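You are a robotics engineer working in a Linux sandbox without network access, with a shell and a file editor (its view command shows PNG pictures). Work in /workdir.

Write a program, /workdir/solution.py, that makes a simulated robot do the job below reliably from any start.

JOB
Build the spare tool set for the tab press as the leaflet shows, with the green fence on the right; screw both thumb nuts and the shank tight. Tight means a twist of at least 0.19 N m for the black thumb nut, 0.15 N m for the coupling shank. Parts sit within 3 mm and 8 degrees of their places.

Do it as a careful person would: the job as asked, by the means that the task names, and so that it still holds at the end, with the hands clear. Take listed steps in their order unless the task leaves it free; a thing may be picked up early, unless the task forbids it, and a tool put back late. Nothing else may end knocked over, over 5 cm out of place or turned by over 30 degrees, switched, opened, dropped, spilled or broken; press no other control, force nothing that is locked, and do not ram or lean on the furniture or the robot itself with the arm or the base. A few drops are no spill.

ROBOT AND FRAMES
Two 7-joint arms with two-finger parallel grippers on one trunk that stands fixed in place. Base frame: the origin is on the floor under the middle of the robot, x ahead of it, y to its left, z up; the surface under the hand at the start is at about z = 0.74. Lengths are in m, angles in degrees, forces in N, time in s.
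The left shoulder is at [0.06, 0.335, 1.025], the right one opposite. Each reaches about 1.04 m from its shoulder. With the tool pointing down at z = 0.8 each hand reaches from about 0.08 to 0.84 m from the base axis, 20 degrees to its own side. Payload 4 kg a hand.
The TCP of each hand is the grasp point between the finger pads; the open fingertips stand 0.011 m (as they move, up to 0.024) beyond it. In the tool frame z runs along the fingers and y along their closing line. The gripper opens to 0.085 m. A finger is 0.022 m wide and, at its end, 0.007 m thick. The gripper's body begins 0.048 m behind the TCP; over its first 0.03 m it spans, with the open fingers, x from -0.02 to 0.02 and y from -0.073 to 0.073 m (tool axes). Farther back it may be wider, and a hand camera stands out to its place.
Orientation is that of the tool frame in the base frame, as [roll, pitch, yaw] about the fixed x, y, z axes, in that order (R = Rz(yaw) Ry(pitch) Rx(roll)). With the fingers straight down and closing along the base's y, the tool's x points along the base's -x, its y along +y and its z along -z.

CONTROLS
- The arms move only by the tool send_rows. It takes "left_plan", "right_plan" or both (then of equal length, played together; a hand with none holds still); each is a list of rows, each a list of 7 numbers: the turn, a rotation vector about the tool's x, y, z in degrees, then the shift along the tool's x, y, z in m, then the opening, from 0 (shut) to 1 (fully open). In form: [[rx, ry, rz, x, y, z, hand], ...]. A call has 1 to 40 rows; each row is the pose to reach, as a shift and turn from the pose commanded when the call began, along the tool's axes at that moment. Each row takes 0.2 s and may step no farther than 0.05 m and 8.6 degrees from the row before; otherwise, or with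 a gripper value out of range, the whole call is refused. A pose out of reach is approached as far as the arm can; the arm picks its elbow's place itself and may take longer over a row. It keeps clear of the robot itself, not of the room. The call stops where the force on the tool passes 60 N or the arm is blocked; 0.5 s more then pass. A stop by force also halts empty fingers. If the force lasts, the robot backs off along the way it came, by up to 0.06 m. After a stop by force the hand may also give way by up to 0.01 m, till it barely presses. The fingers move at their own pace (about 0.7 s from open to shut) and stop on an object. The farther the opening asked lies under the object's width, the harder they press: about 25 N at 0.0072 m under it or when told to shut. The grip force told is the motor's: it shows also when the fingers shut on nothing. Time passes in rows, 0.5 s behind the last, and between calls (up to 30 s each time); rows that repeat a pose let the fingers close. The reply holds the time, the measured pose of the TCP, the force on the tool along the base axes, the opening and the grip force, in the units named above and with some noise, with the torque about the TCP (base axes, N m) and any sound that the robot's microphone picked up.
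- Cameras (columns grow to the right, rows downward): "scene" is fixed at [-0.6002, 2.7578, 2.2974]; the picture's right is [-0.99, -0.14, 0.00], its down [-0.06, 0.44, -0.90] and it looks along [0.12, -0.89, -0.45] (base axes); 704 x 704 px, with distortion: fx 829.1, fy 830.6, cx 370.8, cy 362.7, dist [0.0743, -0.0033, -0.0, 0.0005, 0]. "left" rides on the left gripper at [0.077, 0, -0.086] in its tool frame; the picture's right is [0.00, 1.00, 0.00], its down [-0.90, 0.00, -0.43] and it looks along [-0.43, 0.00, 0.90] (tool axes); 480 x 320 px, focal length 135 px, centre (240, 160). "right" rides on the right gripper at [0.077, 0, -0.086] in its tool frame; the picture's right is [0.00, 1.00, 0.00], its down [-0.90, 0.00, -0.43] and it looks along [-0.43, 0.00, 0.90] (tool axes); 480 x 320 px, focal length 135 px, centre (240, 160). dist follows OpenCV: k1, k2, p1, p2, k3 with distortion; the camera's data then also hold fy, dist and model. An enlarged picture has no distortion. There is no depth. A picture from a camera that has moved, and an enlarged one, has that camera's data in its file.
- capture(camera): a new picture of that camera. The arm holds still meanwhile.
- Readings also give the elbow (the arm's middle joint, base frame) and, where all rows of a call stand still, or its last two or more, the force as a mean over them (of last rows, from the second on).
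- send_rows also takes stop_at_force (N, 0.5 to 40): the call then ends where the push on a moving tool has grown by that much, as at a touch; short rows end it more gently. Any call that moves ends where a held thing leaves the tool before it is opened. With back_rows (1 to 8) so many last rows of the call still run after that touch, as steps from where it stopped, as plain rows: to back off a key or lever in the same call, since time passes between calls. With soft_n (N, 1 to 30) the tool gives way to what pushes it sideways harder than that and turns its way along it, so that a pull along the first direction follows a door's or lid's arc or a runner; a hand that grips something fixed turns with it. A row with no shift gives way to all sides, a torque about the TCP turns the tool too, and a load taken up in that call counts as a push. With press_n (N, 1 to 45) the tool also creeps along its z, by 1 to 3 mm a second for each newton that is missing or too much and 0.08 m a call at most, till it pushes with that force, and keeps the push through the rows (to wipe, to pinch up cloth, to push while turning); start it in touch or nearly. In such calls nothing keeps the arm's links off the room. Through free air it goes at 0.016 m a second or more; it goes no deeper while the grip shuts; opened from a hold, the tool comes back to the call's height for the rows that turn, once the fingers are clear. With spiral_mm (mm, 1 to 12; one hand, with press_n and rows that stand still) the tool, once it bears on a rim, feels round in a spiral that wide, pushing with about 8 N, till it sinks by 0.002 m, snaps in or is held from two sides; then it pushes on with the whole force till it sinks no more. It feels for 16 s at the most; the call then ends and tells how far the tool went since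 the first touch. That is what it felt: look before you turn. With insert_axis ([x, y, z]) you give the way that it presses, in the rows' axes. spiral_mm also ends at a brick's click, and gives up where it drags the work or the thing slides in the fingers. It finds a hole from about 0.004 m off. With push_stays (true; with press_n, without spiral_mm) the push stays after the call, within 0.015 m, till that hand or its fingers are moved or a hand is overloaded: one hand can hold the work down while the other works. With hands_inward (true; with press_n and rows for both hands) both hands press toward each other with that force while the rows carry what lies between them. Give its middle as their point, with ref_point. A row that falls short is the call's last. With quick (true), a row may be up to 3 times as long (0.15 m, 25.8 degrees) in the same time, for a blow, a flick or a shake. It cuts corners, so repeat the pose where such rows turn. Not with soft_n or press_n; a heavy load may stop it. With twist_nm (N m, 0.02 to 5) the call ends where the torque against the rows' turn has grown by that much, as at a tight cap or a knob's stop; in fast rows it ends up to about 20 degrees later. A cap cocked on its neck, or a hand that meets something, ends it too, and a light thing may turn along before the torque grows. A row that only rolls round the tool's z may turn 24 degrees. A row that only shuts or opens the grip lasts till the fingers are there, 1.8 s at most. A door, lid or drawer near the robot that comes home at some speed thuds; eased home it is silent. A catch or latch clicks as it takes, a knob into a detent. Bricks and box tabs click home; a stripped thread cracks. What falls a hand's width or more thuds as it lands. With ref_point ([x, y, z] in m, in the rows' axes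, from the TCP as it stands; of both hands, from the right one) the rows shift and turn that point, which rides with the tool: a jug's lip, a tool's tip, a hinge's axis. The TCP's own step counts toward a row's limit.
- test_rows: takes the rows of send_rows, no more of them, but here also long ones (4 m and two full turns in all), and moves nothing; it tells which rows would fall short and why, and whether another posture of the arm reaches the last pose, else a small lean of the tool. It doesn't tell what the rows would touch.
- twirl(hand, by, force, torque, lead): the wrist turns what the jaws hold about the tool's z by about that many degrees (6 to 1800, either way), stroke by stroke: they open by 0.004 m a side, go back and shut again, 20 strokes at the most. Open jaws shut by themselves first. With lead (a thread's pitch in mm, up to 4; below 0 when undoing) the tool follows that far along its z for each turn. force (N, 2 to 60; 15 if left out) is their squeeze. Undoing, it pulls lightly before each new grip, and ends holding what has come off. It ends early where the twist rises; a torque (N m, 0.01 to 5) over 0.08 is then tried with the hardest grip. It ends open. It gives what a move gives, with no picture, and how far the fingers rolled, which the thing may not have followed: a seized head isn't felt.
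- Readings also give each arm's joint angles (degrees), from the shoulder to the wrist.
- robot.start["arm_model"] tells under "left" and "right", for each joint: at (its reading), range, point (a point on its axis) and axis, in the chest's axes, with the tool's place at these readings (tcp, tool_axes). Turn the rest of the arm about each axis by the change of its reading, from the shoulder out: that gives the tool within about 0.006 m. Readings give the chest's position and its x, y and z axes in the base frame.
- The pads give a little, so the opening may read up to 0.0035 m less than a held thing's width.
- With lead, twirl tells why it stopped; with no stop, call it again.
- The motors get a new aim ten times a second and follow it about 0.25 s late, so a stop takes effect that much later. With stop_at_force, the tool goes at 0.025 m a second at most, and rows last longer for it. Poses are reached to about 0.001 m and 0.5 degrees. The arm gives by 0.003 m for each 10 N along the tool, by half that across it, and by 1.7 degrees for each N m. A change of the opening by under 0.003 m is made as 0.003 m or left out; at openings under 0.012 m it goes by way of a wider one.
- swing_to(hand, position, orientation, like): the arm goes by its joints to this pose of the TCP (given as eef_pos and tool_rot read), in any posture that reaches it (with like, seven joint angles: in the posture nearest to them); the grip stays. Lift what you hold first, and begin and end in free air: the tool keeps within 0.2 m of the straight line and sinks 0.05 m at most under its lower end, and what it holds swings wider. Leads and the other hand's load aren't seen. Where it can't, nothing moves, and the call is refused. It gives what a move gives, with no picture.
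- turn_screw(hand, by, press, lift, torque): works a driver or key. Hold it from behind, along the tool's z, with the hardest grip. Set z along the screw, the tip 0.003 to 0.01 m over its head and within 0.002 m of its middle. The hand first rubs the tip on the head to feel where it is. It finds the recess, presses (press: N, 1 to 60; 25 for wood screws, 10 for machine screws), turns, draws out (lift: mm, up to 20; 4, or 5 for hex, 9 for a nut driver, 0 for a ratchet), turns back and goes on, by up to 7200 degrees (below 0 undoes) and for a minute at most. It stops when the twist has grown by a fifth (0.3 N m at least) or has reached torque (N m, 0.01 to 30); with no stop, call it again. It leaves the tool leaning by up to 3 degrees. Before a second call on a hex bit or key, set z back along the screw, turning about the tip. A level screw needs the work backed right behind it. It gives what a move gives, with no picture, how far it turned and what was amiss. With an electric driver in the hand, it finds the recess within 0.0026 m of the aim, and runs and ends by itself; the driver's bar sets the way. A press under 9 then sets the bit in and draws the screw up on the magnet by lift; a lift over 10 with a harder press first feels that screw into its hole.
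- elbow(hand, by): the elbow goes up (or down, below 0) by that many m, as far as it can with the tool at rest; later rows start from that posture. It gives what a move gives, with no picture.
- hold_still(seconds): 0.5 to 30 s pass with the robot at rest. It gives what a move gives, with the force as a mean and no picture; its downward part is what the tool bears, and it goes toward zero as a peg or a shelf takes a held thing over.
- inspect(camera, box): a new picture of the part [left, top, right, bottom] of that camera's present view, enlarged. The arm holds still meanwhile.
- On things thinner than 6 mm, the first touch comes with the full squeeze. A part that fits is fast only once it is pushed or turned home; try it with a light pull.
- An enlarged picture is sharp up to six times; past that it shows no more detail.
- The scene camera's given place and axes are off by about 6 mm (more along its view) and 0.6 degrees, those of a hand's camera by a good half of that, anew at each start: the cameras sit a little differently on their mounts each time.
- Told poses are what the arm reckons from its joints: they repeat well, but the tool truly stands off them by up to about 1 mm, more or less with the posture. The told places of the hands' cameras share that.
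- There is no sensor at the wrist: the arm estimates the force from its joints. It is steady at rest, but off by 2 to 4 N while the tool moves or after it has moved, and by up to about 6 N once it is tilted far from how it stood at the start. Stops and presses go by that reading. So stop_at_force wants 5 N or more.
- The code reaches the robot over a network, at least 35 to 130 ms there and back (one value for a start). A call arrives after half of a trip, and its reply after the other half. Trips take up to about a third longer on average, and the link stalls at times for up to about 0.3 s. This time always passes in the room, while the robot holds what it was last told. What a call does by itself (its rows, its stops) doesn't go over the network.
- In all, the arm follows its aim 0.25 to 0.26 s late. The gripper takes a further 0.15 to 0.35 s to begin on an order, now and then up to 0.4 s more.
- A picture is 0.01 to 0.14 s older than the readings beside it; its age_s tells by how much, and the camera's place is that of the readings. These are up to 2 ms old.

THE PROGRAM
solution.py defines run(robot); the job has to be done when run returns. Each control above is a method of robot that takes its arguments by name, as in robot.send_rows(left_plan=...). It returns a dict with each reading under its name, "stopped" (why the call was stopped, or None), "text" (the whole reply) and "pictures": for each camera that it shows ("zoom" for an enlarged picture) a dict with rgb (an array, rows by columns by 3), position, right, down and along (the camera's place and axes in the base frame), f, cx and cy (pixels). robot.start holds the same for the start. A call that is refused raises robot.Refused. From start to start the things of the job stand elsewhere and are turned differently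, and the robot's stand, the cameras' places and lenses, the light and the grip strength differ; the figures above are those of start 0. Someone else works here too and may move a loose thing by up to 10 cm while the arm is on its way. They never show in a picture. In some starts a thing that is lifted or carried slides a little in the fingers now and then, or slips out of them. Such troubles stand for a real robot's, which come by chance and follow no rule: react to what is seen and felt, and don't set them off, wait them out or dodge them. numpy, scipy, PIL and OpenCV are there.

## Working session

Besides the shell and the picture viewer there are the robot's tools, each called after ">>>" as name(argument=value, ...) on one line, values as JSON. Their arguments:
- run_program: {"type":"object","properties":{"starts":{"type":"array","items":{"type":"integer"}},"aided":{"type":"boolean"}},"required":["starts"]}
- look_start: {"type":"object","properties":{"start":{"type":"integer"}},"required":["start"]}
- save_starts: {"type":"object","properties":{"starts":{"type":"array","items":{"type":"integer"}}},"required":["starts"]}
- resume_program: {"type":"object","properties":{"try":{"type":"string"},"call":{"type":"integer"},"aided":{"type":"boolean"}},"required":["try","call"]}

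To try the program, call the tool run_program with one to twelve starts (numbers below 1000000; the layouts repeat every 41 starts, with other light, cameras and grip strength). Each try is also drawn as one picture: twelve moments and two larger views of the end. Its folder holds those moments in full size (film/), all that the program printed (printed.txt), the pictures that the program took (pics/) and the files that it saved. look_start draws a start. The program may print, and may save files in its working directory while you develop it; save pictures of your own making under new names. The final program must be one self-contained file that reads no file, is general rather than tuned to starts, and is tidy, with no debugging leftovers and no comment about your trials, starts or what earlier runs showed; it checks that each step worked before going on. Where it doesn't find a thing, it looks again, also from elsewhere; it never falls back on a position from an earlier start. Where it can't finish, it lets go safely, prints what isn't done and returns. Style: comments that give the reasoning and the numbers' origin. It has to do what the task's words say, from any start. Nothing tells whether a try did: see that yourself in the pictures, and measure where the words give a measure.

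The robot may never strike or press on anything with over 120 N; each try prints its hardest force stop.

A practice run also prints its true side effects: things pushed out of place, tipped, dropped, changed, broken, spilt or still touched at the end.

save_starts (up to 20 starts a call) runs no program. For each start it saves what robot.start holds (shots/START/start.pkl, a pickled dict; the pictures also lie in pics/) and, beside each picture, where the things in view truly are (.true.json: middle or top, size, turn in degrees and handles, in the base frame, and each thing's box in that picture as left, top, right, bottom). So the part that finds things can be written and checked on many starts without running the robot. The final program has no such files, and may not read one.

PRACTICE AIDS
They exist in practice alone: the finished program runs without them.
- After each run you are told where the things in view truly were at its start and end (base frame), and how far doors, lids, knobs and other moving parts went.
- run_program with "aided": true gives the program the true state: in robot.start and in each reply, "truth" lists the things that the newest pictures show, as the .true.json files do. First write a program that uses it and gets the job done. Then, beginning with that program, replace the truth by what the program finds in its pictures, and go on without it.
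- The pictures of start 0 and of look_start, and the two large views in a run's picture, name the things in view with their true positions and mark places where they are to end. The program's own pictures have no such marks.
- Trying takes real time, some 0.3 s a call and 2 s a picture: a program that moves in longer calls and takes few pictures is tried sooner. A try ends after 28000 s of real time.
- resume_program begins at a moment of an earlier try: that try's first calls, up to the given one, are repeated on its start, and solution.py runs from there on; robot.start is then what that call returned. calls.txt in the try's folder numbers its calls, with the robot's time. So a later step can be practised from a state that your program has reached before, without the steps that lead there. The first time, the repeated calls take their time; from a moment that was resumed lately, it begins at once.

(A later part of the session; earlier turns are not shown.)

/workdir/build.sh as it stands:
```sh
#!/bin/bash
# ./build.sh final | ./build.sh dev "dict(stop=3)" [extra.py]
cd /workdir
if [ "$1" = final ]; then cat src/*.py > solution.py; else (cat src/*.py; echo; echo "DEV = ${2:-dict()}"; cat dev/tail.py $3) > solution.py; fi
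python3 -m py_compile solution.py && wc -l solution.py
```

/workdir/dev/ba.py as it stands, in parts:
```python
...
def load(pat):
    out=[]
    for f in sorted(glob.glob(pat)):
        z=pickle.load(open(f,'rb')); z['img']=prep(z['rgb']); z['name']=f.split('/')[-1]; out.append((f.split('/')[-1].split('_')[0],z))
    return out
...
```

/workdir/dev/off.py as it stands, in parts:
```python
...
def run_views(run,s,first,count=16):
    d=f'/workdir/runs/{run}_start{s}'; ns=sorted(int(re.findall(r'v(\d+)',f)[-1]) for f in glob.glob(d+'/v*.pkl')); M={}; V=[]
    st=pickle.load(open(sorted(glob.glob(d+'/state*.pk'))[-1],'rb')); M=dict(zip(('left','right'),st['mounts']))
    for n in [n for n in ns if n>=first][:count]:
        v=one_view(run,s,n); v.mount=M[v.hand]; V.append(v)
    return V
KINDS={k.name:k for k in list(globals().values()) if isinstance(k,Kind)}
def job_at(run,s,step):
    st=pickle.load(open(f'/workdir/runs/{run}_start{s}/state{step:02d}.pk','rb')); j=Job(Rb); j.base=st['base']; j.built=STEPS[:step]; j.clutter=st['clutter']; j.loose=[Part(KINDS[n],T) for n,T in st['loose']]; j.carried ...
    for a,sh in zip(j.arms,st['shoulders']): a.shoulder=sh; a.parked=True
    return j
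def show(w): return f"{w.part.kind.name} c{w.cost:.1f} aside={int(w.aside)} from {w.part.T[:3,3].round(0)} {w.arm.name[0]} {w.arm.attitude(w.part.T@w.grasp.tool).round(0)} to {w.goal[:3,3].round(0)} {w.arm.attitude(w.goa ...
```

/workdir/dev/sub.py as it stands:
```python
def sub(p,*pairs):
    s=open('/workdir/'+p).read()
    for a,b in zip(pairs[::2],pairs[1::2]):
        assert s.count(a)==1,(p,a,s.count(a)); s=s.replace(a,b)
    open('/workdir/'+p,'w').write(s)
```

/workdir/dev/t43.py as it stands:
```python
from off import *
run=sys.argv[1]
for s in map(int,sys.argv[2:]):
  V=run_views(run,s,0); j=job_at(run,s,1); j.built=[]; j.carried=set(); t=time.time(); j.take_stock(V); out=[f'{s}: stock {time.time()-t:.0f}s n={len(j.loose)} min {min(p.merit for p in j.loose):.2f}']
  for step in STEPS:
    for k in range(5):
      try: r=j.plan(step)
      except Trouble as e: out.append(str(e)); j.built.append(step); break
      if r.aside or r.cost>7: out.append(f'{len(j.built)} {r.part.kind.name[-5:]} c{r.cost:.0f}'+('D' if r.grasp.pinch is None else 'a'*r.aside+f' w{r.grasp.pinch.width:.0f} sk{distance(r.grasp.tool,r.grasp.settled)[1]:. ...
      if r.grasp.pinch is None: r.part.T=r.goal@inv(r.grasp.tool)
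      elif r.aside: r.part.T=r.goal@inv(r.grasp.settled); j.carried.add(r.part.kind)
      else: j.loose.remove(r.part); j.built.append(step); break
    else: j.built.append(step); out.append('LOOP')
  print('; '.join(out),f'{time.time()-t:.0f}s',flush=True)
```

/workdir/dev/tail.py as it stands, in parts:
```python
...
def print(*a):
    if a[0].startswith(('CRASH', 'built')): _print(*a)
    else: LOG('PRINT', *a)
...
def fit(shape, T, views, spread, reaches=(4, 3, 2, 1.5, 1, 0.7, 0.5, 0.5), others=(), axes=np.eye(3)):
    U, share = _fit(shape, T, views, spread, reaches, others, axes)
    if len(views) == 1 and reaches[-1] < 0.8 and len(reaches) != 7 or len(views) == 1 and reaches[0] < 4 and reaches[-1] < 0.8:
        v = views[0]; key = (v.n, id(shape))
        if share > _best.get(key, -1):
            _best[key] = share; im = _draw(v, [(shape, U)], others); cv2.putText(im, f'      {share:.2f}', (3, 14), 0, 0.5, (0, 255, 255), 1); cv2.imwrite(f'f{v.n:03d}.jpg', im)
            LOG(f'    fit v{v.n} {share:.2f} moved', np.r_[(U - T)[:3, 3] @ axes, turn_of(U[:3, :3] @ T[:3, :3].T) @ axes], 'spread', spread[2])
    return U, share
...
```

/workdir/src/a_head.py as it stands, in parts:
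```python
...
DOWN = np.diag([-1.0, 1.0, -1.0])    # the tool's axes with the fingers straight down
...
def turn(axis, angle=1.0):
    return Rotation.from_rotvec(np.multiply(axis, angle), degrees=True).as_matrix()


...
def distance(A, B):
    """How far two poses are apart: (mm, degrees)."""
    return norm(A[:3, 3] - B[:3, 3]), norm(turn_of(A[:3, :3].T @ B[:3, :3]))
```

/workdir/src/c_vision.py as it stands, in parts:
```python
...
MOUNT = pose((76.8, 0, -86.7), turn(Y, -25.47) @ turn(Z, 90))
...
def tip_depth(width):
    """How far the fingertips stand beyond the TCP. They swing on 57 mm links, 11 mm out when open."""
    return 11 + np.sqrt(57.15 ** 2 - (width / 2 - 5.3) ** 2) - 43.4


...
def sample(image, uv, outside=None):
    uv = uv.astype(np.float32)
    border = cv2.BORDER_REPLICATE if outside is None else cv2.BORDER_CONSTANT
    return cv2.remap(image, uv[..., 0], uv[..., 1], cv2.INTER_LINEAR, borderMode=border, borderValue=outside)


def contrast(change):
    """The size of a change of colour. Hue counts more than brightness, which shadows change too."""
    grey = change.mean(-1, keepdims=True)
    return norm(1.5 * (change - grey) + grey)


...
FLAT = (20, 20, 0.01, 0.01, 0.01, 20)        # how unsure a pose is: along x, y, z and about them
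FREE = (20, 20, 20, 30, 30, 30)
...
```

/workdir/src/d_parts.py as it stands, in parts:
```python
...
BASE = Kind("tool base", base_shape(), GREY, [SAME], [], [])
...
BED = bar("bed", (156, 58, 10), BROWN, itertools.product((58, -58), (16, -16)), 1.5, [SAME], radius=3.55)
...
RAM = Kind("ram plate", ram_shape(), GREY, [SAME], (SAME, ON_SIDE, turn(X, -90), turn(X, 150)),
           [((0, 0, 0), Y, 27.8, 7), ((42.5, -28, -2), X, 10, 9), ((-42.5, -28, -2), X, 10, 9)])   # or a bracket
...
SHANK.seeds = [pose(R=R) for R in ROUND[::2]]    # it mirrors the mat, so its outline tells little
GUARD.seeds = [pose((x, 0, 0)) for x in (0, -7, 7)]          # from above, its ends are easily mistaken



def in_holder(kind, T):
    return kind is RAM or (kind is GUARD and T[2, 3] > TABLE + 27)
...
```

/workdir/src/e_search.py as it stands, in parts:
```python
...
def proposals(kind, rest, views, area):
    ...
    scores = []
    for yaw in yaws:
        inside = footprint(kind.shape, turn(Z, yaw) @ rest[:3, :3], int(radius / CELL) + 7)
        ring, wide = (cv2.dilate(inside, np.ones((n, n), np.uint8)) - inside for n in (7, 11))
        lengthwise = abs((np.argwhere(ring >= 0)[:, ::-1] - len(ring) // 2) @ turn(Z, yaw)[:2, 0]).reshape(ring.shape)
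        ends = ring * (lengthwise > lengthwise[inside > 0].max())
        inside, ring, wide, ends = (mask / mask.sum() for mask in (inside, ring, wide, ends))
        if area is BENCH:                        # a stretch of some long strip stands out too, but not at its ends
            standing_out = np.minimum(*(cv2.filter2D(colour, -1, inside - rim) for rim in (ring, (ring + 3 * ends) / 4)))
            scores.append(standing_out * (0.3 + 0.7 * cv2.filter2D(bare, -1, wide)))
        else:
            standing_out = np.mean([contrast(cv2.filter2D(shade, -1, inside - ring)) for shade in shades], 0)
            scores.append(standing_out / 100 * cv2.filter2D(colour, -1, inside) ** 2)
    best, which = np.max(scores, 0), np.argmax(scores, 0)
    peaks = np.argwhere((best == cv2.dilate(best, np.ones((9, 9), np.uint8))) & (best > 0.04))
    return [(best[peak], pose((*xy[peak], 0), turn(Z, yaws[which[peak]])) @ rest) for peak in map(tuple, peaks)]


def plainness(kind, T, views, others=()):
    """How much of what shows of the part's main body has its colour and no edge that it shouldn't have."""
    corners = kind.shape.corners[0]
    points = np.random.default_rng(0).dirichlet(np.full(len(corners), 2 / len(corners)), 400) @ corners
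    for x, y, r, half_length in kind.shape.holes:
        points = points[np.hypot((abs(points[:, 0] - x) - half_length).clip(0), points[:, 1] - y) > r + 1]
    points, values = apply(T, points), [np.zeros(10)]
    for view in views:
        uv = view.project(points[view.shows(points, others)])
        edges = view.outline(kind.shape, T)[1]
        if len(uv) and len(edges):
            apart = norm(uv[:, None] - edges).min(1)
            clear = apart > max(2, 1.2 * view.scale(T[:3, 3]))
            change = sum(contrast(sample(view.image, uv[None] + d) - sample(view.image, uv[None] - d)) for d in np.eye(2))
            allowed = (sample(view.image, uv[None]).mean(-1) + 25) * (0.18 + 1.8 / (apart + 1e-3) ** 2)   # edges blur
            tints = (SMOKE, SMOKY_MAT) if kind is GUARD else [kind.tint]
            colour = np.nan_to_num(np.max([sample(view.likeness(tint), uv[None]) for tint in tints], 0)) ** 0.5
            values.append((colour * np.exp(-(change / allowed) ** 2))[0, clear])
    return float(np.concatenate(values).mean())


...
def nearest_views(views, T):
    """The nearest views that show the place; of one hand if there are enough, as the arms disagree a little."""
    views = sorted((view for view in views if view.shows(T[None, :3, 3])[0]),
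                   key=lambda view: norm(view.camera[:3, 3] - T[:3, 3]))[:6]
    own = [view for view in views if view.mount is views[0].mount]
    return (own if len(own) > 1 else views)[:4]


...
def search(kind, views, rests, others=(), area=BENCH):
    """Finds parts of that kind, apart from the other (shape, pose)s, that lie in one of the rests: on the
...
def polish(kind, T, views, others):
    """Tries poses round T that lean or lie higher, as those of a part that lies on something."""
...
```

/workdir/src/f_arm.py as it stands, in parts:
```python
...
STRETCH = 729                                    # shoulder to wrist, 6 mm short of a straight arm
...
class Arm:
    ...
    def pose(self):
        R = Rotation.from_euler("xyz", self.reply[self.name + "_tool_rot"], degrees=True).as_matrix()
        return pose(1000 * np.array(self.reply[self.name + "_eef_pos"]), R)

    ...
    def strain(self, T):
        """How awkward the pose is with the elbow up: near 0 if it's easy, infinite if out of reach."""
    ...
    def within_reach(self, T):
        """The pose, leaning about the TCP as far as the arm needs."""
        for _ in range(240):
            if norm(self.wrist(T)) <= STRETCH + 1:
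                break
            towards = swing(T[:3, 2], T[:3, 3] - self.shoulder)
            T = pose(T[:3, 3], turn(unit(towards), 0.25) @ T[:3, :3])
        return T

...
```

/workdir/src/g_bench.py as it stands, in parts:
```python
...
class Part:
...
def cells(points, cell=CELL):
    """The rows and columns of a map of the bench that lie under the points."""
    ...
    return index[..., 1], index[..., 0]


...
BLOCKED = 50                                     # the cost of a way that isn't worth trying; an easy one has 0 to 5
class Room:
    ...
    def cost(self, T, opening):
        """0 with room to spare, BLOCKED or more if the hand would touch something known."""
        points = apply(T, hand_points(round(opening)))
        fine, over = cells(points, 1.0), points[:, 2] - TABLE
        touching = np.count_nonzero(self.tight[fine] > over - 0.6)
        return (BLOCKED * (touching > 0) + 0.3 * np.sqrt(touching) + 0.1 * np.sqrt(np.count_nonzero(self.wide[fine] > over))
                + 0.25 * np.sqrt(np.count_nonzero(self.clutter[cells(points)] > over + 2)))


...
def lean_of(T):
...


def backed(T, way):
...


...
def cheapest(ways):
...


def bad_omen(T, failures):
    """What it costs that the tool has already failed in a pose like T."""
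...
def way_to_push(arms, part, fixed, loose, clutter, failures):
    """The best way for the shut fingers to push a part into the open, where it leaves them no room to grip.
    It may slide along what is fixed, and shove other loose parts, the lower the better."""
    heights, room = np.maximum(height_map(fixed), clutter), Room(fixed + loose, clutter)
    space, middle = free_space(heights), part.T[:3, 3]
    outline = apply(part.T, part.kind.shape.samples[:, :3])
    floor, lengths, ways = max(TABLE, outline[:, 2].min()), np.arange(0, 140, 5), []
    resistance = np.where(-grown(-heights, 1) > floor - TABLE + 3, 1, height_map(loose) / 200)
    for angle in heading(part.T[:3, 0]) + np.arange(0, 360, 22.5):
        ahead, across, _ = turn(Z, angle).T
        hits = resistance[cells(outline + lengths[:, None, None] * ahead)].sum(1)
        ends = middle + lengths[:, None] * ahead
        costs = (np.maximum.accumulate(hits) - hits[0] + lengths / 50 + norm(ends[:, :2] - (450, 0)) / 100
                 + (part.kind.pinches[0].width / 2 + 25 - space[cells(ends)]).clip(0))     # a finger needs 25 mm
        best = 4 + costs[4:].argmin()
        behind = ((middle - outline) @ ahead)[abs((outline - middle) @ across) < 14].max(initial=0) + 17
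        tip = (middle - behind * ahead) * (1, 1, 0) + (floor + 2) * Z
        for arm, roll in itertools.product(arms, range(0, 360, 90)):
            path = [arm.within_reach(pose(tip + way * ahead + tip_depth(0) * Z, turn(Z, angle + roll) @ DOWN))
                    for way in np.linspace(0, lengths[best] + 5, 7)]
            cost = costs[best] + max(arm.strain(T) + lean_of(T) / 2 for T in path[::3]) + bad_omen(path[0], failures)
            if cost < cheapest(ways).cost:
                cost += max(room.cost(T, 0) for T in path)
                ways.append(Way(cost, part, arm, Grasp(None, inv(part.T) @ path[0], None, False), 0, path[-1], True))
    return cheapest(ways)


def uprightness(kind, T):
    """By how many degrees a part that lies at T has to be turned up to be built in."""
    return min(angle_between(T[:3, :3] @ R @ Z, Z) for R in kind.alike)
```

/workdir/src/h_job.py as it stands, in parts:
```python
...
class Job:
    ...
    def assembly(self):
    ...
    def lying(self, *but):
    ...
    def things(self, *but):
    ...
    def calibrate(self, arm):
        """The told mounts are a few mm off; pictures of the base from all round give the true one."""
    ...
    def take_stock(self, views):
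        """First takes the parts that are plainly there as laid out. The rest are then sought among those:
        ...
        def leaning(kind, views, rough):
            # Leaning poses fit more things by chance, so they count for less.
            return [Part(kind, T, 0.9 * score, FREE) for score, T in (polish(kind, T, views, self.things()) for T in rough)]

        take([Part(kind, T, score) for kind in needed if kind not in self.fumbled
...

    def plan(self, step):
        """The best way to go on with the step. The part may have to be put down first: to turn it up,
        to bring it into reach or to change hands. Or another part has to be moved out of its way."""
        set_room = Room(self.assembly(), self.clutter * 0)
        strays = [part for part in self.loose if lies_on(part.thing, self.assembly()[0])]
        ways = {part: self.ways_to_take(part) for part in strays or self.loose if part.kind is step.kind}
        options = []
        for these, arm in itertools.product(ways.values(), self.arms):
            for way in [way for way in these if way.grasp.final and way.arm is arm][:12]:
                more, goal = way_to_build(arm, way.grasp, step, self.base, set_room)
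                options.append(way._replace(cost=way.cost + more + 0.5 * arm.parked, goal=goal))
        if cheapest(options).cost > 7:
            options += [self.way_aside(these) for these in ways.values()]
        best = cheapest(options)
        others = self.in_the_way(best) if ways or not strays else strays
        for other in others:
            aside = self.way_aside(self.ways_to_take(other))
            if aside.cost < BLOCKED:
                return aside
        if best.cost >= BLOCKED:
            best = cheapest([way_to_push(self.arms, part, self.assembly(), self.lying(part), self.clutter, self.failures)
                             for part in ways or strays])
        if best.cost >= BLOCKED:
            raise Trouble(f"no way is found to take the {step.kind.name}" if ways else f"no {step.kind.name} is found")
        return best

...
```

```bash
cd /workdir/dev; export OMP_NUM_THREADS=1 OPENBLAS_NUM_THREADS=1; python3 - <<'E'
from sub import sub
sub('src/h_job.py',
'''            best = cheapest([way_to_push(self.arms, part, self.assembly(), self.lying(part), self.clutter, self.failures)
                             for part in ways or strays])
''','''            best = cheapest([self.way_to_push(part) for part in ways or strays])
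''',
'''    def plan(self, step):''','''    def way_to_push(self, part):
        ram = [other for other in self.loose if other.kind is RAM and other is not part]     # too heavy to shove
        return way_to_push(self.arms, part, self.assembly() + [other.thing for other in ram], self.lying(part, *ram),
                           self.clutter, self.failures)

    def plan(self, step):''')
E
cat > t44.py <<'E'
from off import *
for run,s in eval(sys.argv[1]):
    V=run_views(run,s,0); st=pickle.load(open(f'/workdir/runs/{run}_start{s}/state01.pk','rb')); B=st['base']
    for h in ('left','right'):
        M=MOUNT.copy()
        for v in V:
            if v.hand==h: v.mount=M
    found=[T for _,T in search(BASE,V,BASE.rests)[:3]]
    found=[fit(BASE.shape,T,nearest_views(V,T),FLAT,(12,8,6,4,3,2,1.5,1),[]) for T in found]
    B0=max(found,key=lambda r:r[1])[0]; out=[f'{s} base off %.1f %.1f'%distance(B0,B)]
    W=run_views(run,s,0,28)[16:]
    for k in (0,6):
        w=W[k:k+6]; good_m=w[0].mount.copy(); M=MOUNT.copy()
        for v in w: v.mount=M
        T,share=calibrate(BASE.shape,B0,w,[]); out.append(f'{share:.2f} mount diff %.2f %.2f'%distance(M,good_m))
    print(*out,flush=True)
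E
(timeout 560 python3 t44.py "[('022',s) for s in range(20,31)]" > /tmp/a.txt &  timeout 560 python3 t44.py "[('021',s) for s in (42,43,44,45,47,49,51,52,54,55,56,57)]" > /tmp/b.txt; wait); cat /tmp/a.txt /tmp/b.txt
cat > t45.py <<'E'
from off import *
V=run_views('022',27,0); j=job_at('022',27,5); j.take_stock(V)
for p in j.loose:
    if p.kind in (BED,RAM):
        w=j.way_to_push(p); print(show(w), (w.goal-p.T@w.grasp.tool)[:3,3])
E
python3 t45.py
```

```text
20 base off 4.4 0.5 0.81 mount diff 0.00 0.00 0.84 mount diff 0.00 0.00
21 base off 3.0 0.2 0.80 mount diff 0.00 0.00 0.84 mount diff 0.00 0.00
22 base off 4.9 0.4 0.85 mount diff 0.00 0.00 0.84 mount diff 0.01 0.00
23 base off 1.8 0.2 0.83 mount diff 0.00 0.00 0.82 mount diff 0.00 0.00
24 base off 1.1 0.1 0.85 mount diff 0.00 0.00 0.79 mount diff 0.01 0.00
25 base off 6.0 0.7 0.84 mount diff 0.00 0.00 0.84 mount diff 0.01 0.00
26 base off 3.6 0.2 0.75 mount diff 0.00 0.00 0.86 mount diff 0.01 0.00
27 base off 4.3 0.2 0.85 mount diff 0.00 0.00 0.83 mount diff 0.00 0.00
28 base off 5.6 0.1 0.85 mount diff 0.00 0.00 0.84 mount diff 0.01 0.00
29 base off 1.5 0.2 0.86 mount diff 0.00 0.00 0.84 mount diff 0.00 0.00
30 base off 5.4 0.2 0.81 mount diff 0.00 0.00 0.86 mount diff 0.01 0.00
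42 base off 2.2 0.1 0.83 mount diff 0.00 0.00 0.83 mount diff 0.01 0.00
43 base off 2.1 0.1 0.82 mount diff 0.00 0.00 0.80 mount diff 0.00 0.00
44 base off 1.2 0.2 0.81 mount diff 0.00 0.00 0.85 mount diff 0.01 0.00
45 base off 2.7 0.1 0.84 mount diff 0.00 0.00 0.83 mount diff 0.01 0.00
47 base off 2.2 0.1 0.83 mount diff 0.00 0.00 0.80 mount diff 0.01 0.00
49 base off 1.7 0.1 0.83 mount diff 0.00 0.00 0.86 mount diff 0.00 0.00
51 base off 5.5 0.5 0.82 mount diff 0.00 0.00 0.82 mount diff 0.00 0.00
52 base off 5.7 0.1 0.83 mount diff 0.00 0.00 0.85 mount diff 0.01 0.00
54 base off 4.5 0.1 0.79 mount diff 0.00 0.00 0.83 mount diff 0.01 0.00
55 base off 6.2 0.2 0.86 mount diff 0.00 0.00 0.79 mount diff 0.02 0.00
56 base off 1.6 0.5 0.78 mount diff 0.00 0.00 0.80 mount diff 0.01 0.00
57 base off 1.3 0.3 0.78 mount diff 0.00 0.00 0.82 mount diff 0.01 0.00
bed c57.7 aside=1 from [755.   8. 745.] l [ -0.   0.   0. 202.] to [726.  78. 767.] [  0.  -0.   0. 202.] [  9.49 -23.13   0.  ]
ram plate c81.4 aside=1 from [808.  22. 756.] l [ -7. -19.   0. 120.] to [825.  32. 767.] [ -7. -17.   0. 120.] [-21.64 -12.51   0.  ]
```

```bash
cd /workdir/dev; export OMP_NUM_THREADS=1 OPENBLAS_NUM_THREADS=1; cat > t45.py <<'E'
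from off import *
V=run_views('022',27,0); j=job_at('022',27,5)
if not os.path.exists('/tmp/j27.pk'):
    j.take_stock(V); pickle.dump(([(p.kind.name,p.T) for p in j.loose],j.clutter),open('/tmp/j27.pk','wb'))
L,j.clutter=pickle.load(open('/tmp/j27.pk','rb')); j.loose=[Part(KINDS[n],T) for n,T in L]
s=open('/workdir/src/g_bench.py').read(); s=s[s.index('def way_to_push'):s.index('def uprightness')]
s=s.replace("        behind = ","        print(round(angle%360),lengths[best],costs[best].round(1),hits[::3].round(0),space[cells(ends)][::3].round(0))\n        behind = ").replace("            if cost < cheapest(ways).cost:","            if angle%360>260 and angle%360<280: print('   ',arm.name,roll,round(cost,1),[round(room.cost(T,0)) for T in path])\n            if cost < cheapest(ways).cost:")
exec(s)
p=[p for p in j.loose if p.kind is BED][0]; w=j.way_to_push(p); print(show(w))
E
python3 t45.py
```

```text
bed c57.7 aside=1 from [755.   8. 745.] l [ -0.   0.   0. 202.] to [726.  78. 767.] [  0.  -0.   0. 202.]
```

```bash
cd /workdir/dev; export OMP_NUM_THREADS=1 OPENBLAS_NUM_THREADS=1; sed -i "s/^s=s.replace(\"        behind = \"/assert 'behind = ' in s; s=s.replace(\"        behind = \"/; s/s=s\[s.index('def way_to_push'):/s=s[s.index('def way_to_push'):/" t45.py; sed -i 's/w=j.way_to_push(p)/ram=[q for q in j.loose if q.kind is RAM]; w=way_to_push(j.arms,p,j.assembly()+[ram[0].thing],j.lying(p,*ram),j.clutter,[])/' t45.py; python3 t45.py; grep -n "way_to_push" ../src/*.py
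```

```text
90 20 21.2 [ 0.  0.  0.  0.  0.  0. 11. 10. 10.  8.] [39. 37. 35. 33. 31. 29. 29. 33. 42. 41.]
112 20 13.9 [  0.   0.   0.   0.  59.  97. 103. 116. 113. 106.] [39. 43. 39. 35. 30. 24. 20. 14. 16. 28.]
135 20 20.1 [  0.   0.  61. 147. 171. 165. 173. 200. 275. 257.] [39. 40. 30. 20. 10.  0.  0.  0.  0.  0.]
157 20 44.8 [  0.   0. 148. 232. 229. 281. 388. 352. 333. 323.] [39. 36. 22.  9.  0.  0.  0.  0.  0.  0.]
180 20 65.3 [  0.   0. 147. 215. 235. 309. 446. 446. 448. 448.] [39. 34. 20.  4.  0.  0.  0.  0.  0.  0.]
202 20 37.8 [  0.   0. 123. 169. 169. 201. 318. 310. 302. 294.] [39. 36. 21.  8.  0.  0.  0.  0.  0.  0.]
225 20 22.8 [  0.   0.  64. 107. 145. 145. 153. 183. 238. 223.] [39. 39. 27. 16.  6.  0.  0.  2. 10. 21.]
247 20 16.0 [  0.   0.   0.   0.  83.  77.  93. 101.  95.  89.] [39. 44. 36. 30. 22. 18. 17. 26. 39. 51.]
270 80 10.5 [ 0.  0.  0.  0.  0.  0. 29. 42. 12. 12.] [39. 41. 43. 45. 46. 47. 50. 55. 40. 25.]
    left 0 inf [0, 0, 0, 0, 0, 0, 0]
    left 90 inf [0, 0, 0, 0, 0, 0, 0]
    left 180 inf [0, 0, 0, 0, 0, 0, 0]
    left 270 inf [0, 0, 0, 0, 0, 0, 0]
    right 0 inf [51, 51, 51, 51, 51, 50, 50]
    right 90 inf [51, 51, 51, 51, 51, 51, 51]
    right 180 inf [51, 51, 51, 51, 51, 50, 50]
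    right 270 inf [51, 51, 51, 51, 51, 51, 51]
292 20 56.3 [  0.  25.  55.  81. 105. 107. 117. 115. 114.  32.] [39. 35. 31. 28. 24. 20. 22. 33. 46. 42.]
315 20 115.3 [  0.  61. 141. 151. 122.  93. 121. 178. 210. 113.] [39. 30. 21. 12.  3.  0.  0.  7. 14. 24.]
337 20 168.2 [  0.  85. 165. 143. 116. 242. 298. 167. 107. 125.] [39. 26. 14.  0.  0.  0.  3.  0.  0.  0.]
360 20 205.1 [  0. 113. 178. 156. 189. 353. 318. 132. 158. 180.] [39. 24.  9.  0.  0.  0.  0.  0.  0. 10.]
22 20 196.5 [  0. 107. 180. 157. 124. 277. 302. 159.  78. 118.] [39. 25. 10.  0.  0.  0.  0.  0.  0.  0.]
45 20 139.6 [  0.  73. 163. 161. 111.  99. 158. 254. 234. 158.] [39. 27. 15.  3.  0.  0.  0.  9. 20. 30.]
67 20 72.4 [  0.  36.  86. 109. 117. 123. 120. 118. 132. 150.] [39. 31. 24. 17.  9.  2.  0.  6. 18. 32.]
bed c57.7 aside=1 from [755.   8. 745.] l [ -0.   0.   0. 202.] to [726.  78. 767.] [  0.  -0.   0. 202.]
../src/g_bench.py:218:def way_to_push(arms, part, fixed, loose, clutter, failures):
../src/h_job.py:193:    def way_to_push(self, part):
../src/h_job.py:195:        return way_to_push(self.arms, part, self.assembly() + [other.thing for other in ram], self.lying(part, *ram),
../src/h_job.py:218:            best = cheapest([self.way_to_push(part) for part in ways or strays])
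```

```bash
cd /workdir/dev; export OMP_NUM_THREADS=1 OPENBLAS_NUM_THREADS=1; python3 - <<'E'
from sub import sub
sub('src/f_arm.py','<= STRETCH + 1:','<= STRETCH:')
sub('src/g_bench.py',
'''            path = [arm.within_reach(pose(tip + way * ahead + tip_depth(0) * Z, turn(Z, angle + roll) @ DOWN))
                    for way in np.linspace(0, lengths[best] + 5, 7)]
            cost = costs[best] + max(arm.strain(T) + lean_of(T) / 2 for T in path[::3]) + bad_omen(path[0], failures)
''','''            upright = [pose(tip + way * ahead + tip_depth(0) * Z, turn(Z, angle + roll) @ DOWN)
                       for way in np.linspace(0, lengths[best] + 5, 7)]
            # The hand leans about its fingertips, as far as the farther end needs; their edge dips 0.2 mm a degree.
            leaning = max((arm.within_reach(T) for T in upright[::6]), key=lean_of)
            lift = (0.2 * lean_of(leaning) - tip_depth(0)) * Z
            path = [backed(pose(T[:3, 3] + lift, leaning[:3, :3]), tip_depth(0)) for T in upright]
            cost = costs[best] + max(map(arm.strain, path[::3])) + lean_of(leaning) / 2 + bad_omen(path[0], failures)
''')
E
python3 t45.py | tail -18 | cut -c1-120 | grep -v '^[0-9]'; cat > t46.py <<'E'
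from off import *
for run,s in (('022',29),):
    V=run_views(run,s,0); j=job_at(run,s,5)
    for p in j.loose:
        t=time.time(); w=j.way_to_push(p); print(show(w) if w.part else p.kind.name+' none',f'{time.time()-t:.1f}s')
E
python3 t46.py
```

```text
    left 0 14.8 [0, 0, 0, 0, 0, 0, 0]
    left 90 inf [0, 0, 0, 0, 0, 0, 0]
    left 180 14.7 [0, 0, 0, 0, 0, 0, 0]
    left 270 14.7 [0, 0, 0, 0, 0, 0, 0]
    right 0 21.1 [0, 0, 0, 0, 0, 0, 0]
    right 90 inf [0, 0, 0, 0, 0, 0, 0]
    right 180 21.3 [0, 0, 0, 0, 0, 0, 0]
    right 270 21.1 [0, 0, 0, 0, 0, 0, 0]
bed c14.7 aside=1 from [755.   8. 745.] l [-3. -6.  0. 90.] to [752.  20. 768.] [-3. -6.  0. 90.]
thumb nut c8.2 aside=1 from [767. -40. 747.] r [  3.  -7.   0. 113.] to [766. -46. 768.] [  3.  -7.   0. 113.] 0.7s
thumb nut c1.5 aside=1 from [359. -74. 747.] r [ -0.  -0.   0. 157.] to [355. -72. 767.] [  0.  -0.   0. 157.] 0.1s
end stop c13.9 aside=1 from [463. 407. 744.] l [ -0.   0.   0. 136.] to [455. 399. 767.] [  0.  -0.   0. 136.] 0.7s
guard c11.1 aside=1 from [758. 270. 769.] l [ 0. -0.  0. 87.] to [759. 295. 771.] [ 0. -0.  0. 87.] 1.1s
side fence c4.5 aside=1 from [580. 386. 744.] l [  0.  -0.   0. 191.] to [595. 388. 767.] [  0.  -0.   0. 191.] 0.9s
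bed c3.1 aside=1 from [637.  90. 745.] l [ 0.  0. -0. 91.] to [637. 120. 767.] [ 0. -0.  0. 91.] 0.2s
slotted clamp c2.8 aside=1 from [513. 248. 744.] l [  0.   0.  -0. 247.] to [514. 249. 767.] [  0.  -0.   0. 247.] 0.2s
sleeve c1.1 aside=1 from [364. -19. 763.] r [  0.   0.  -0. 186.] to [362. -19. 767.] [  0.  -0.   0. 186.] 0.1s
sleeve c4.5 aside=1 from [ 747. -198.  762.] r [  0.  -0.   0. 203.] to [ 745. -198.  767.] [  0.  -0.   0. 203.] 0.8s
slotted clamp c3.3 aside=1 from [391. 263. 744.] l [  0.   0.  -0. 250.] to [394. 270. 767.] [  0.  -0.   0. 250.] 0.1s
ram plate c3.1 aside=1 from [699.  65. 754.] l [ -0.  -0.   0. 168.] to [710. 114. 767.] [  0.  -0.   0. 168.] 0.3s
shank c1.0 aside=1 from [532.  -1. 753.] r [  0.  -0.   0. 170.] to [543.  -3. 767.] [  0.  -0.   0. 170.] 0.1s
```

```bash
cd /workdir; python3 - <<'E'
import sys; sys.path.insert(0,'dev')
from sub import sub
sub('src/d_parts.py','''mistaken



def in_holder''','''mistaken


def in_holder''')
E
./build.sh final; awk 'length>120{print FILENAME": "FNR": "length}' src/*.py; cat src/a_head.py src/b_shapes.py; python3 -m pyflakes solution.py 2>&1 | head
```

```text
1749 solution.py
src/e_search.py: 51: 121
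src/e_search.py: 74: 122
src/g_bench.py: 81: 124
src/h_job.py: 112: 124
import collections
import functools
import itertools
import re

import cv2
import numpy as np
from scipy.spatial.transform import Rotation

# ---------------------------------------------------------------------------------------------
# Poses: 4 x 4 matrices in mm, in the robot's base frame unless said otherwise. Angles: degrees.
# ---------------------------------------------------------------------------------------------

TABLE = 740.0                        # height of the mat, as the task gives it
X, Y, Z = np.eye(3)
DOWN = np.diag([-1.0, 1.0, -1.0])    # the tool's axes with the fingers straight down


class Trouble(Exception):
    """A step didn't work out; the text tells what was seen or felt."""


def turn(axis, angle=1.0):
    return Rotation.from_rotvec(np.multiply(axis, angle), degrees=True).as_matrix()


def turn_of(R):
    return Rotation.from_matrix(R).as_rotvec(degrees=True)


def pose(p=(0, 0, 0), R=np.eye(3)):
    T = np.eye(4)
    T[:3, :3], T[:3, 3] = R, p
    return T


def inv(T):
    return pose(-T[:3, :3].T @ T[:3, 3], T[:3, :3].T)


def apply(T, points):
    return np.asarray(points, float) @ T[:3, :3].T + T[:3, 3]


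def shifted(T, shift):
    return pose(T[:3, 3] + shift, T[:3, :3])


def norm(v):
    return np.linalg.norm(v, axis=-1)


def unit(v):
    return v / (norm(v)[..., None] + 1e-12)


def angle_between(a, b):
    return np.degrees(np.arctan2(norm(np.cross(a, b)), np.dot(a, b)))


def swing(a, b):
    """The rotation vector of the smallest turn that takes direction a to direction b."""
    return unit(np.cross(a, b)) * angle_between(a, b)


def heading(v):
    return np.degrees(np.arctan2(v[1], v[0]))


def distance(A, B):
    """How far two poses are apart: (mm, degrees)."""
    return norm(A[:3, 3] - B[:3, 3]), norm(turn_of(A[:3, :3].T @ B[:3, :3]))


# ---------------------------------------------------------------------------------------------
# Shapes: unions of convex solids that know their edges
# ---------------------------------------------------------------------------------------------

class Shape:
    """A rigid thing in its own frame.

    Its edges are kept as samples about `gap` mm apart. Each is a row: point, tangent and the
    normals of the two faces that meet there. An edge can show if either face looks at the camera.
    """

    def __init__(self, gap=1.5):
        self.gap = gap
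        self.samples = np.zeros((0, 12))
        self.solids = []       # each a set of planes (normal, offset) with the solid behind them
        self.corners = []      # each solid's corner points
        self.rounds = []       # cylinders, whose outlines depend on where they are seen from
        self.holes = []

    def steps(self, length, least):
        n = max(least, round(length / self.gap))
        return (np.arange(n) + 0.5) / n

    def line(self, a, b, n1, n2):
        a, b = np.array(a, float), np.array(b, float)
        t = self.steps(norm(b - a), 7)
        rest = np.tile(np.r_[unit(b - a), n1, n2], (len(t), 1))
        self.samples = np.vstack([self.samples, np.hstack([a + np.outer(t, b - a), rest])])

    def rim(self, x, y, r, z, up, outer, arc=(0, 360)):
        span = np.radians(arc[1] - arc[0])
        a = np.radians(arc[0]) + span * self.steps(span * r, round(span * 3))
        c, s, o = np.cos(a), np.sin(a), 0 * a
        face = np.c_[o, o, o + up]
        rows = np.c_[x + r * c, y + r * s, z + o, -s, c, o, face, np.c_[c, s, o] if outer else face]
        self.samples = np.vstack([self.samples, rows])
        return self

    def solid(self, outline, z0, z1):
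        """Adds an upright prism's body, without edges. Returns its sides' normals."""
        side = np.roll(outline, -1, 0) - outline
        normals = unit(np.c_[side[:, 1], -side[:, 0], 0 * side[:, 0]])
        planes = np.c_[normals, (normals[:, :2] * outline).sum(1)]
        self.solids.append(np.vstack([planes, [0, 0, 1, z1], [0, 0, -1, -z0]]))
        self.corners.append(np.array([[*p, z] for z in (z0, z1) for p in outline]))
        return normals

    def prism(self, outline, z0, z1):
        normals = self.solid(np.array(outline, float), z0, z1)
        for i, a in enumerate(outline):
            b = outline[(i + 1) % len(outline)]
            self.line([*a, z1], [*b, z1], normals[i], Z)
            self.line([*a, z0], [*b, z0], normals[i], -Z)
            self.line([*a, z0], [*a, z1], normals[i], normals[i - 1])
        return self

    def box(self, xs, ys, zs):
        return self.prism(rectangle(xs, ys), *zs)

    def cylinder(self, x, y, r, z0, z1, rims=(-1, 1)):
        for up in rims:
            self.rim(x, y, r, z1 if up > 0 else z0, up, outer=True)
        self.rounds.append((x, y, r, z0, z1))
        self.solid(polygon(12, r) + (x, y), z0, z1)
        return self

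    def hole(self, x, y, r, z0, z1, half_length=0):
        """A through hole, or a slot along x."""
        for z, up in ((z0, -1), (z1, 1)):
            self.rim(x + half_length, y, r, z, up, False, (-90, 90))
            self.rim(x - half_length, y, r, z, up, False, (90, 270))
            for side in (y - r, y + r) if half_length else ():
                self.line([x - half_length, side, z], [x + half_length, side, z], up * Z, up * Z)
        self.holes.append((x, y, r, half_length))
        return self

    def points(self):
        return np.vstack(self.corners)

    def holds(self, points, grow=0.0):
        """Which points lie in the shape, grown by that much."""
        return np.any([(points @ planes[:, :3].T < planes[:, 3] + grow).all(-1) for planes in self.solids], 0)

    def hides(self, points, eye, grow=-0.15):
        """Which points the shape, grown by that much, hides from the eye (all in its frame)."""
        hidden = np.zeros(len(points), bool)
        for planes in self.solids:
            height = points @ planes[:, :3].T - planes[:, 3] - grow
            rate = (eye - points) @ planes[:, :3].T + 1e-9
            t = -height / rate
            hidden |= np.where(rate < 0, t, 0).max(1) < np.where(rate > 0, t, 1).min(1).clip(max=1)
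        return hidden

    def edges(self, eye):
        """The edge samples that show from the eye: points and tangents."""
        rows = [self.samples]
        for x, y, r, z0, z1 in self.rounds:
            towards = eye * (1, 1, 0) - (x, y, 0)
            z = z0 + (z1 - z0) * self.steps(z1 - z0, 2)
            for side in (1, -1) if norm(towards) > r else ():
                out = turn(Z, side * np.degrees(np.arccos(r / norm(towards)))) @ unit(towards)
                rest = np.tile(np.r_[Z, unit(eye - (x, y, z0)), Z], (len(z), 1))
                rows.append(np.hstack([out * r + (x, y, 0) + np.outer(z, Z), rest]))
        rows = np.vstack(rows)
        sight = unit(eye - rows[:, :3])
        rows = rows[np.maximum((sight * rows[:, 6:9]).sum(1), (sight * rows[:, 9:]).sum(1)) > 0.05]
        rows = rows[~self.hides(rows[:, :3], eye)]
        return rows[:, :3], rows[:, 3:6]


def rectangle(xs, ys):
    (x0, x1), (y0, y1) = sorted(xs), sorted(ys)
    return np.array([(x0, y0), (x1, y0), (x1, y1), (x0, y1)], float)


def polygon(corners, radius):
    a = np.arange(corners) * 2 * np.pi / corners
    return radius * np.c_[np.cos(a), np.sin(a)]


def block(length, width, height, holes=(), radius=3.8, slot=0):
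    """A box about its middle, long along x, with through holes at the given (x, y)."""
    shape = Shape(1.5 if length < 100 else 2.5)
    shape.box((-length / 2, length / 2), (-width / 2, width / 2), (-height / 2, height / 2))
    for x, y in holes:
        shape.hole(x, y, radius, -height / 2, height / 2, slot)
    return shape


def tube(radius, bore, height):
    return Shape().cylinder(0, 0, radius, -height / 2, height / 2).hole(0, 0, bore, -height / 2, height / 2)


def base_shape():
    """Origin on the mat under its middle; x to the right, y towards the posts (the leaflet's back)."""
    shape = Shape(2.5).box((-85, 85), (-60, 60), (2, 15))
    for side in (1, -1):
        for x, y, r, top in ((64, 36, 4.95, 84), (58, 2, 2.95, 50), (58, -30, 2.95, 59.6)):   # post, dowel, stud
            shape.cylinder(side * x, y, r, 15, top - 1.5, rims=(-1,))
            shape.rim(side * x, y, r - 1, top, 1, outer=False)                     # the tip's chamfer
        shape.solid(rectangle((side * 39, side * 42.7), (19.8, 52.2)), 15, 26.4)   # the pocket's walls
        shape.solid(rectangle((-39, 39), (36 + side * 12.5, 36 + side * 16.2)), 15, 26.4)
    # The walls are chamfered inside, so only their outer edges are sharp.
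    shape.samples = np.vstack([shape.samples, Shape(2.5).box((-42.7, 42.7), (19.8, 52.2), (15, 26.4)).samples])
    return shape


def insulator_shape():
    return Shape().box((-38.1, 38.1), (-11.5, 11.5), (-10, -5.9)).box((-1.85, 1.85), (-11.5, 11.5), (-5.9, 10))


def nut_shape():
    return Shape(1.2).cylinder(0, 0, 12.45, -3.5, 7).cylinder(0, 0, 8, -7, -3.5, rims=(-1,)).hole(0, 0, 3.3, -7, 7)


def ram_shape():
    """Origin in the middle of the plate, with the stud above, the punch below and the brackets at -y."""
    shape = block(155.7, 27.8, 13.6, ((64, 0), (-64, 0)), 5.65).cylinder(0, 0, 3.6, 6.8, 15.3, rims=(1,))
    for side in (1, -1):
        shape.box((side * 2, side * 36.8), (-8.3, 0), (-20.8, -6.8))
        shape.box((side * 37.6, side * 47.4), (-24.5, -13.9), (-17.7, 7.2))
    return shape


def shank_shape():
    """Along z: the hexagon with the threaded hole, a collar, a groove and the head with its chamfer."""
    shape = Shape(1.2).prism(polygon(6, 12.55), -16, -6).rim(0, 0, 4.2, -16, -1, outer=False)
    shape.cylinder(0, 0, 12.55, -6, 0).cylinder(0, 0, 9, 2, 8).cylinder(0, 0, 12, 10, 15.2, rims=(-1,))
    return shape.rim(0, 0, 11.3, 15.9, 1, outer=False)
python3.13: No module named pyflakes
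```

```bash
cd /workdir; python3 - <<'E'
import sys; sys.path.insert(0,'dev')
from sub import sub
sub('src/e_search.py',
'''            standing_out = np.minimum(*(cv2.filter2D(colour, -1, inside - rim) for rim in (ring, (ring + 3 * ends) / 4)))
''','''            standing_out = np.min([cv2.filter2D(colour, -1, inside - rim) for rim in (ring, (ring + 3 * ends) / 4)], 0)
''',
'''            change = sum(contrast(sample(view.image, uv[None] + d) - sample(view.image, uv[None] - d)) for d in np.eye(2))
''','''            change = sum(contrast(sample(view.image, uv[None] + d) - sample(view.image, uv[None] - d))
                         for d in np.eye(2))
''')
sub('src/g_bench.py',
'''        return (BLOCKED * (touching > 0) + 0.3 * np.sqrt(touching) + 0.1 * np.sqrt(np.count_nonzero(self.wide[fine] > over))
''','''        return (BLOCKED * (touching > 0) + 0.3 * np.sqrt(touching)
                + 0.1 * np.sqrt(np.count_nonzero(self.wide[fine] > over))
''')
sub('src/h_job.py',
'''            return [Part(kind, T, 0.9 * score, FREE) for score, T in (polish(kind, T, views, self.things()) for T in rough)]
''','''            polished = [polish(kind, T, views, self.things()) for T in rough]
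            return [Part(kind, T, 0.9 * score, FREE) for score, T in polished]
''')
E
./build.sh final; awk 'length>120{print FILENAME": "FNR": "length}' src/*.py; cd dev; timeout 300 python3 t43.py 022 24
```

```text
1752 solution.py
24: stock 43s n=17 min 0.50; 0 lator c5a w23 sk0; 5 bed c8a w58 sk0; 11 b nut c4a w25 sk0; 13 leeve c3a w20 sk0; 14 plate c4a w10 sk0; 15 shank c8a w25 sk0; 16 guard c7a w4 sk0 94s
```

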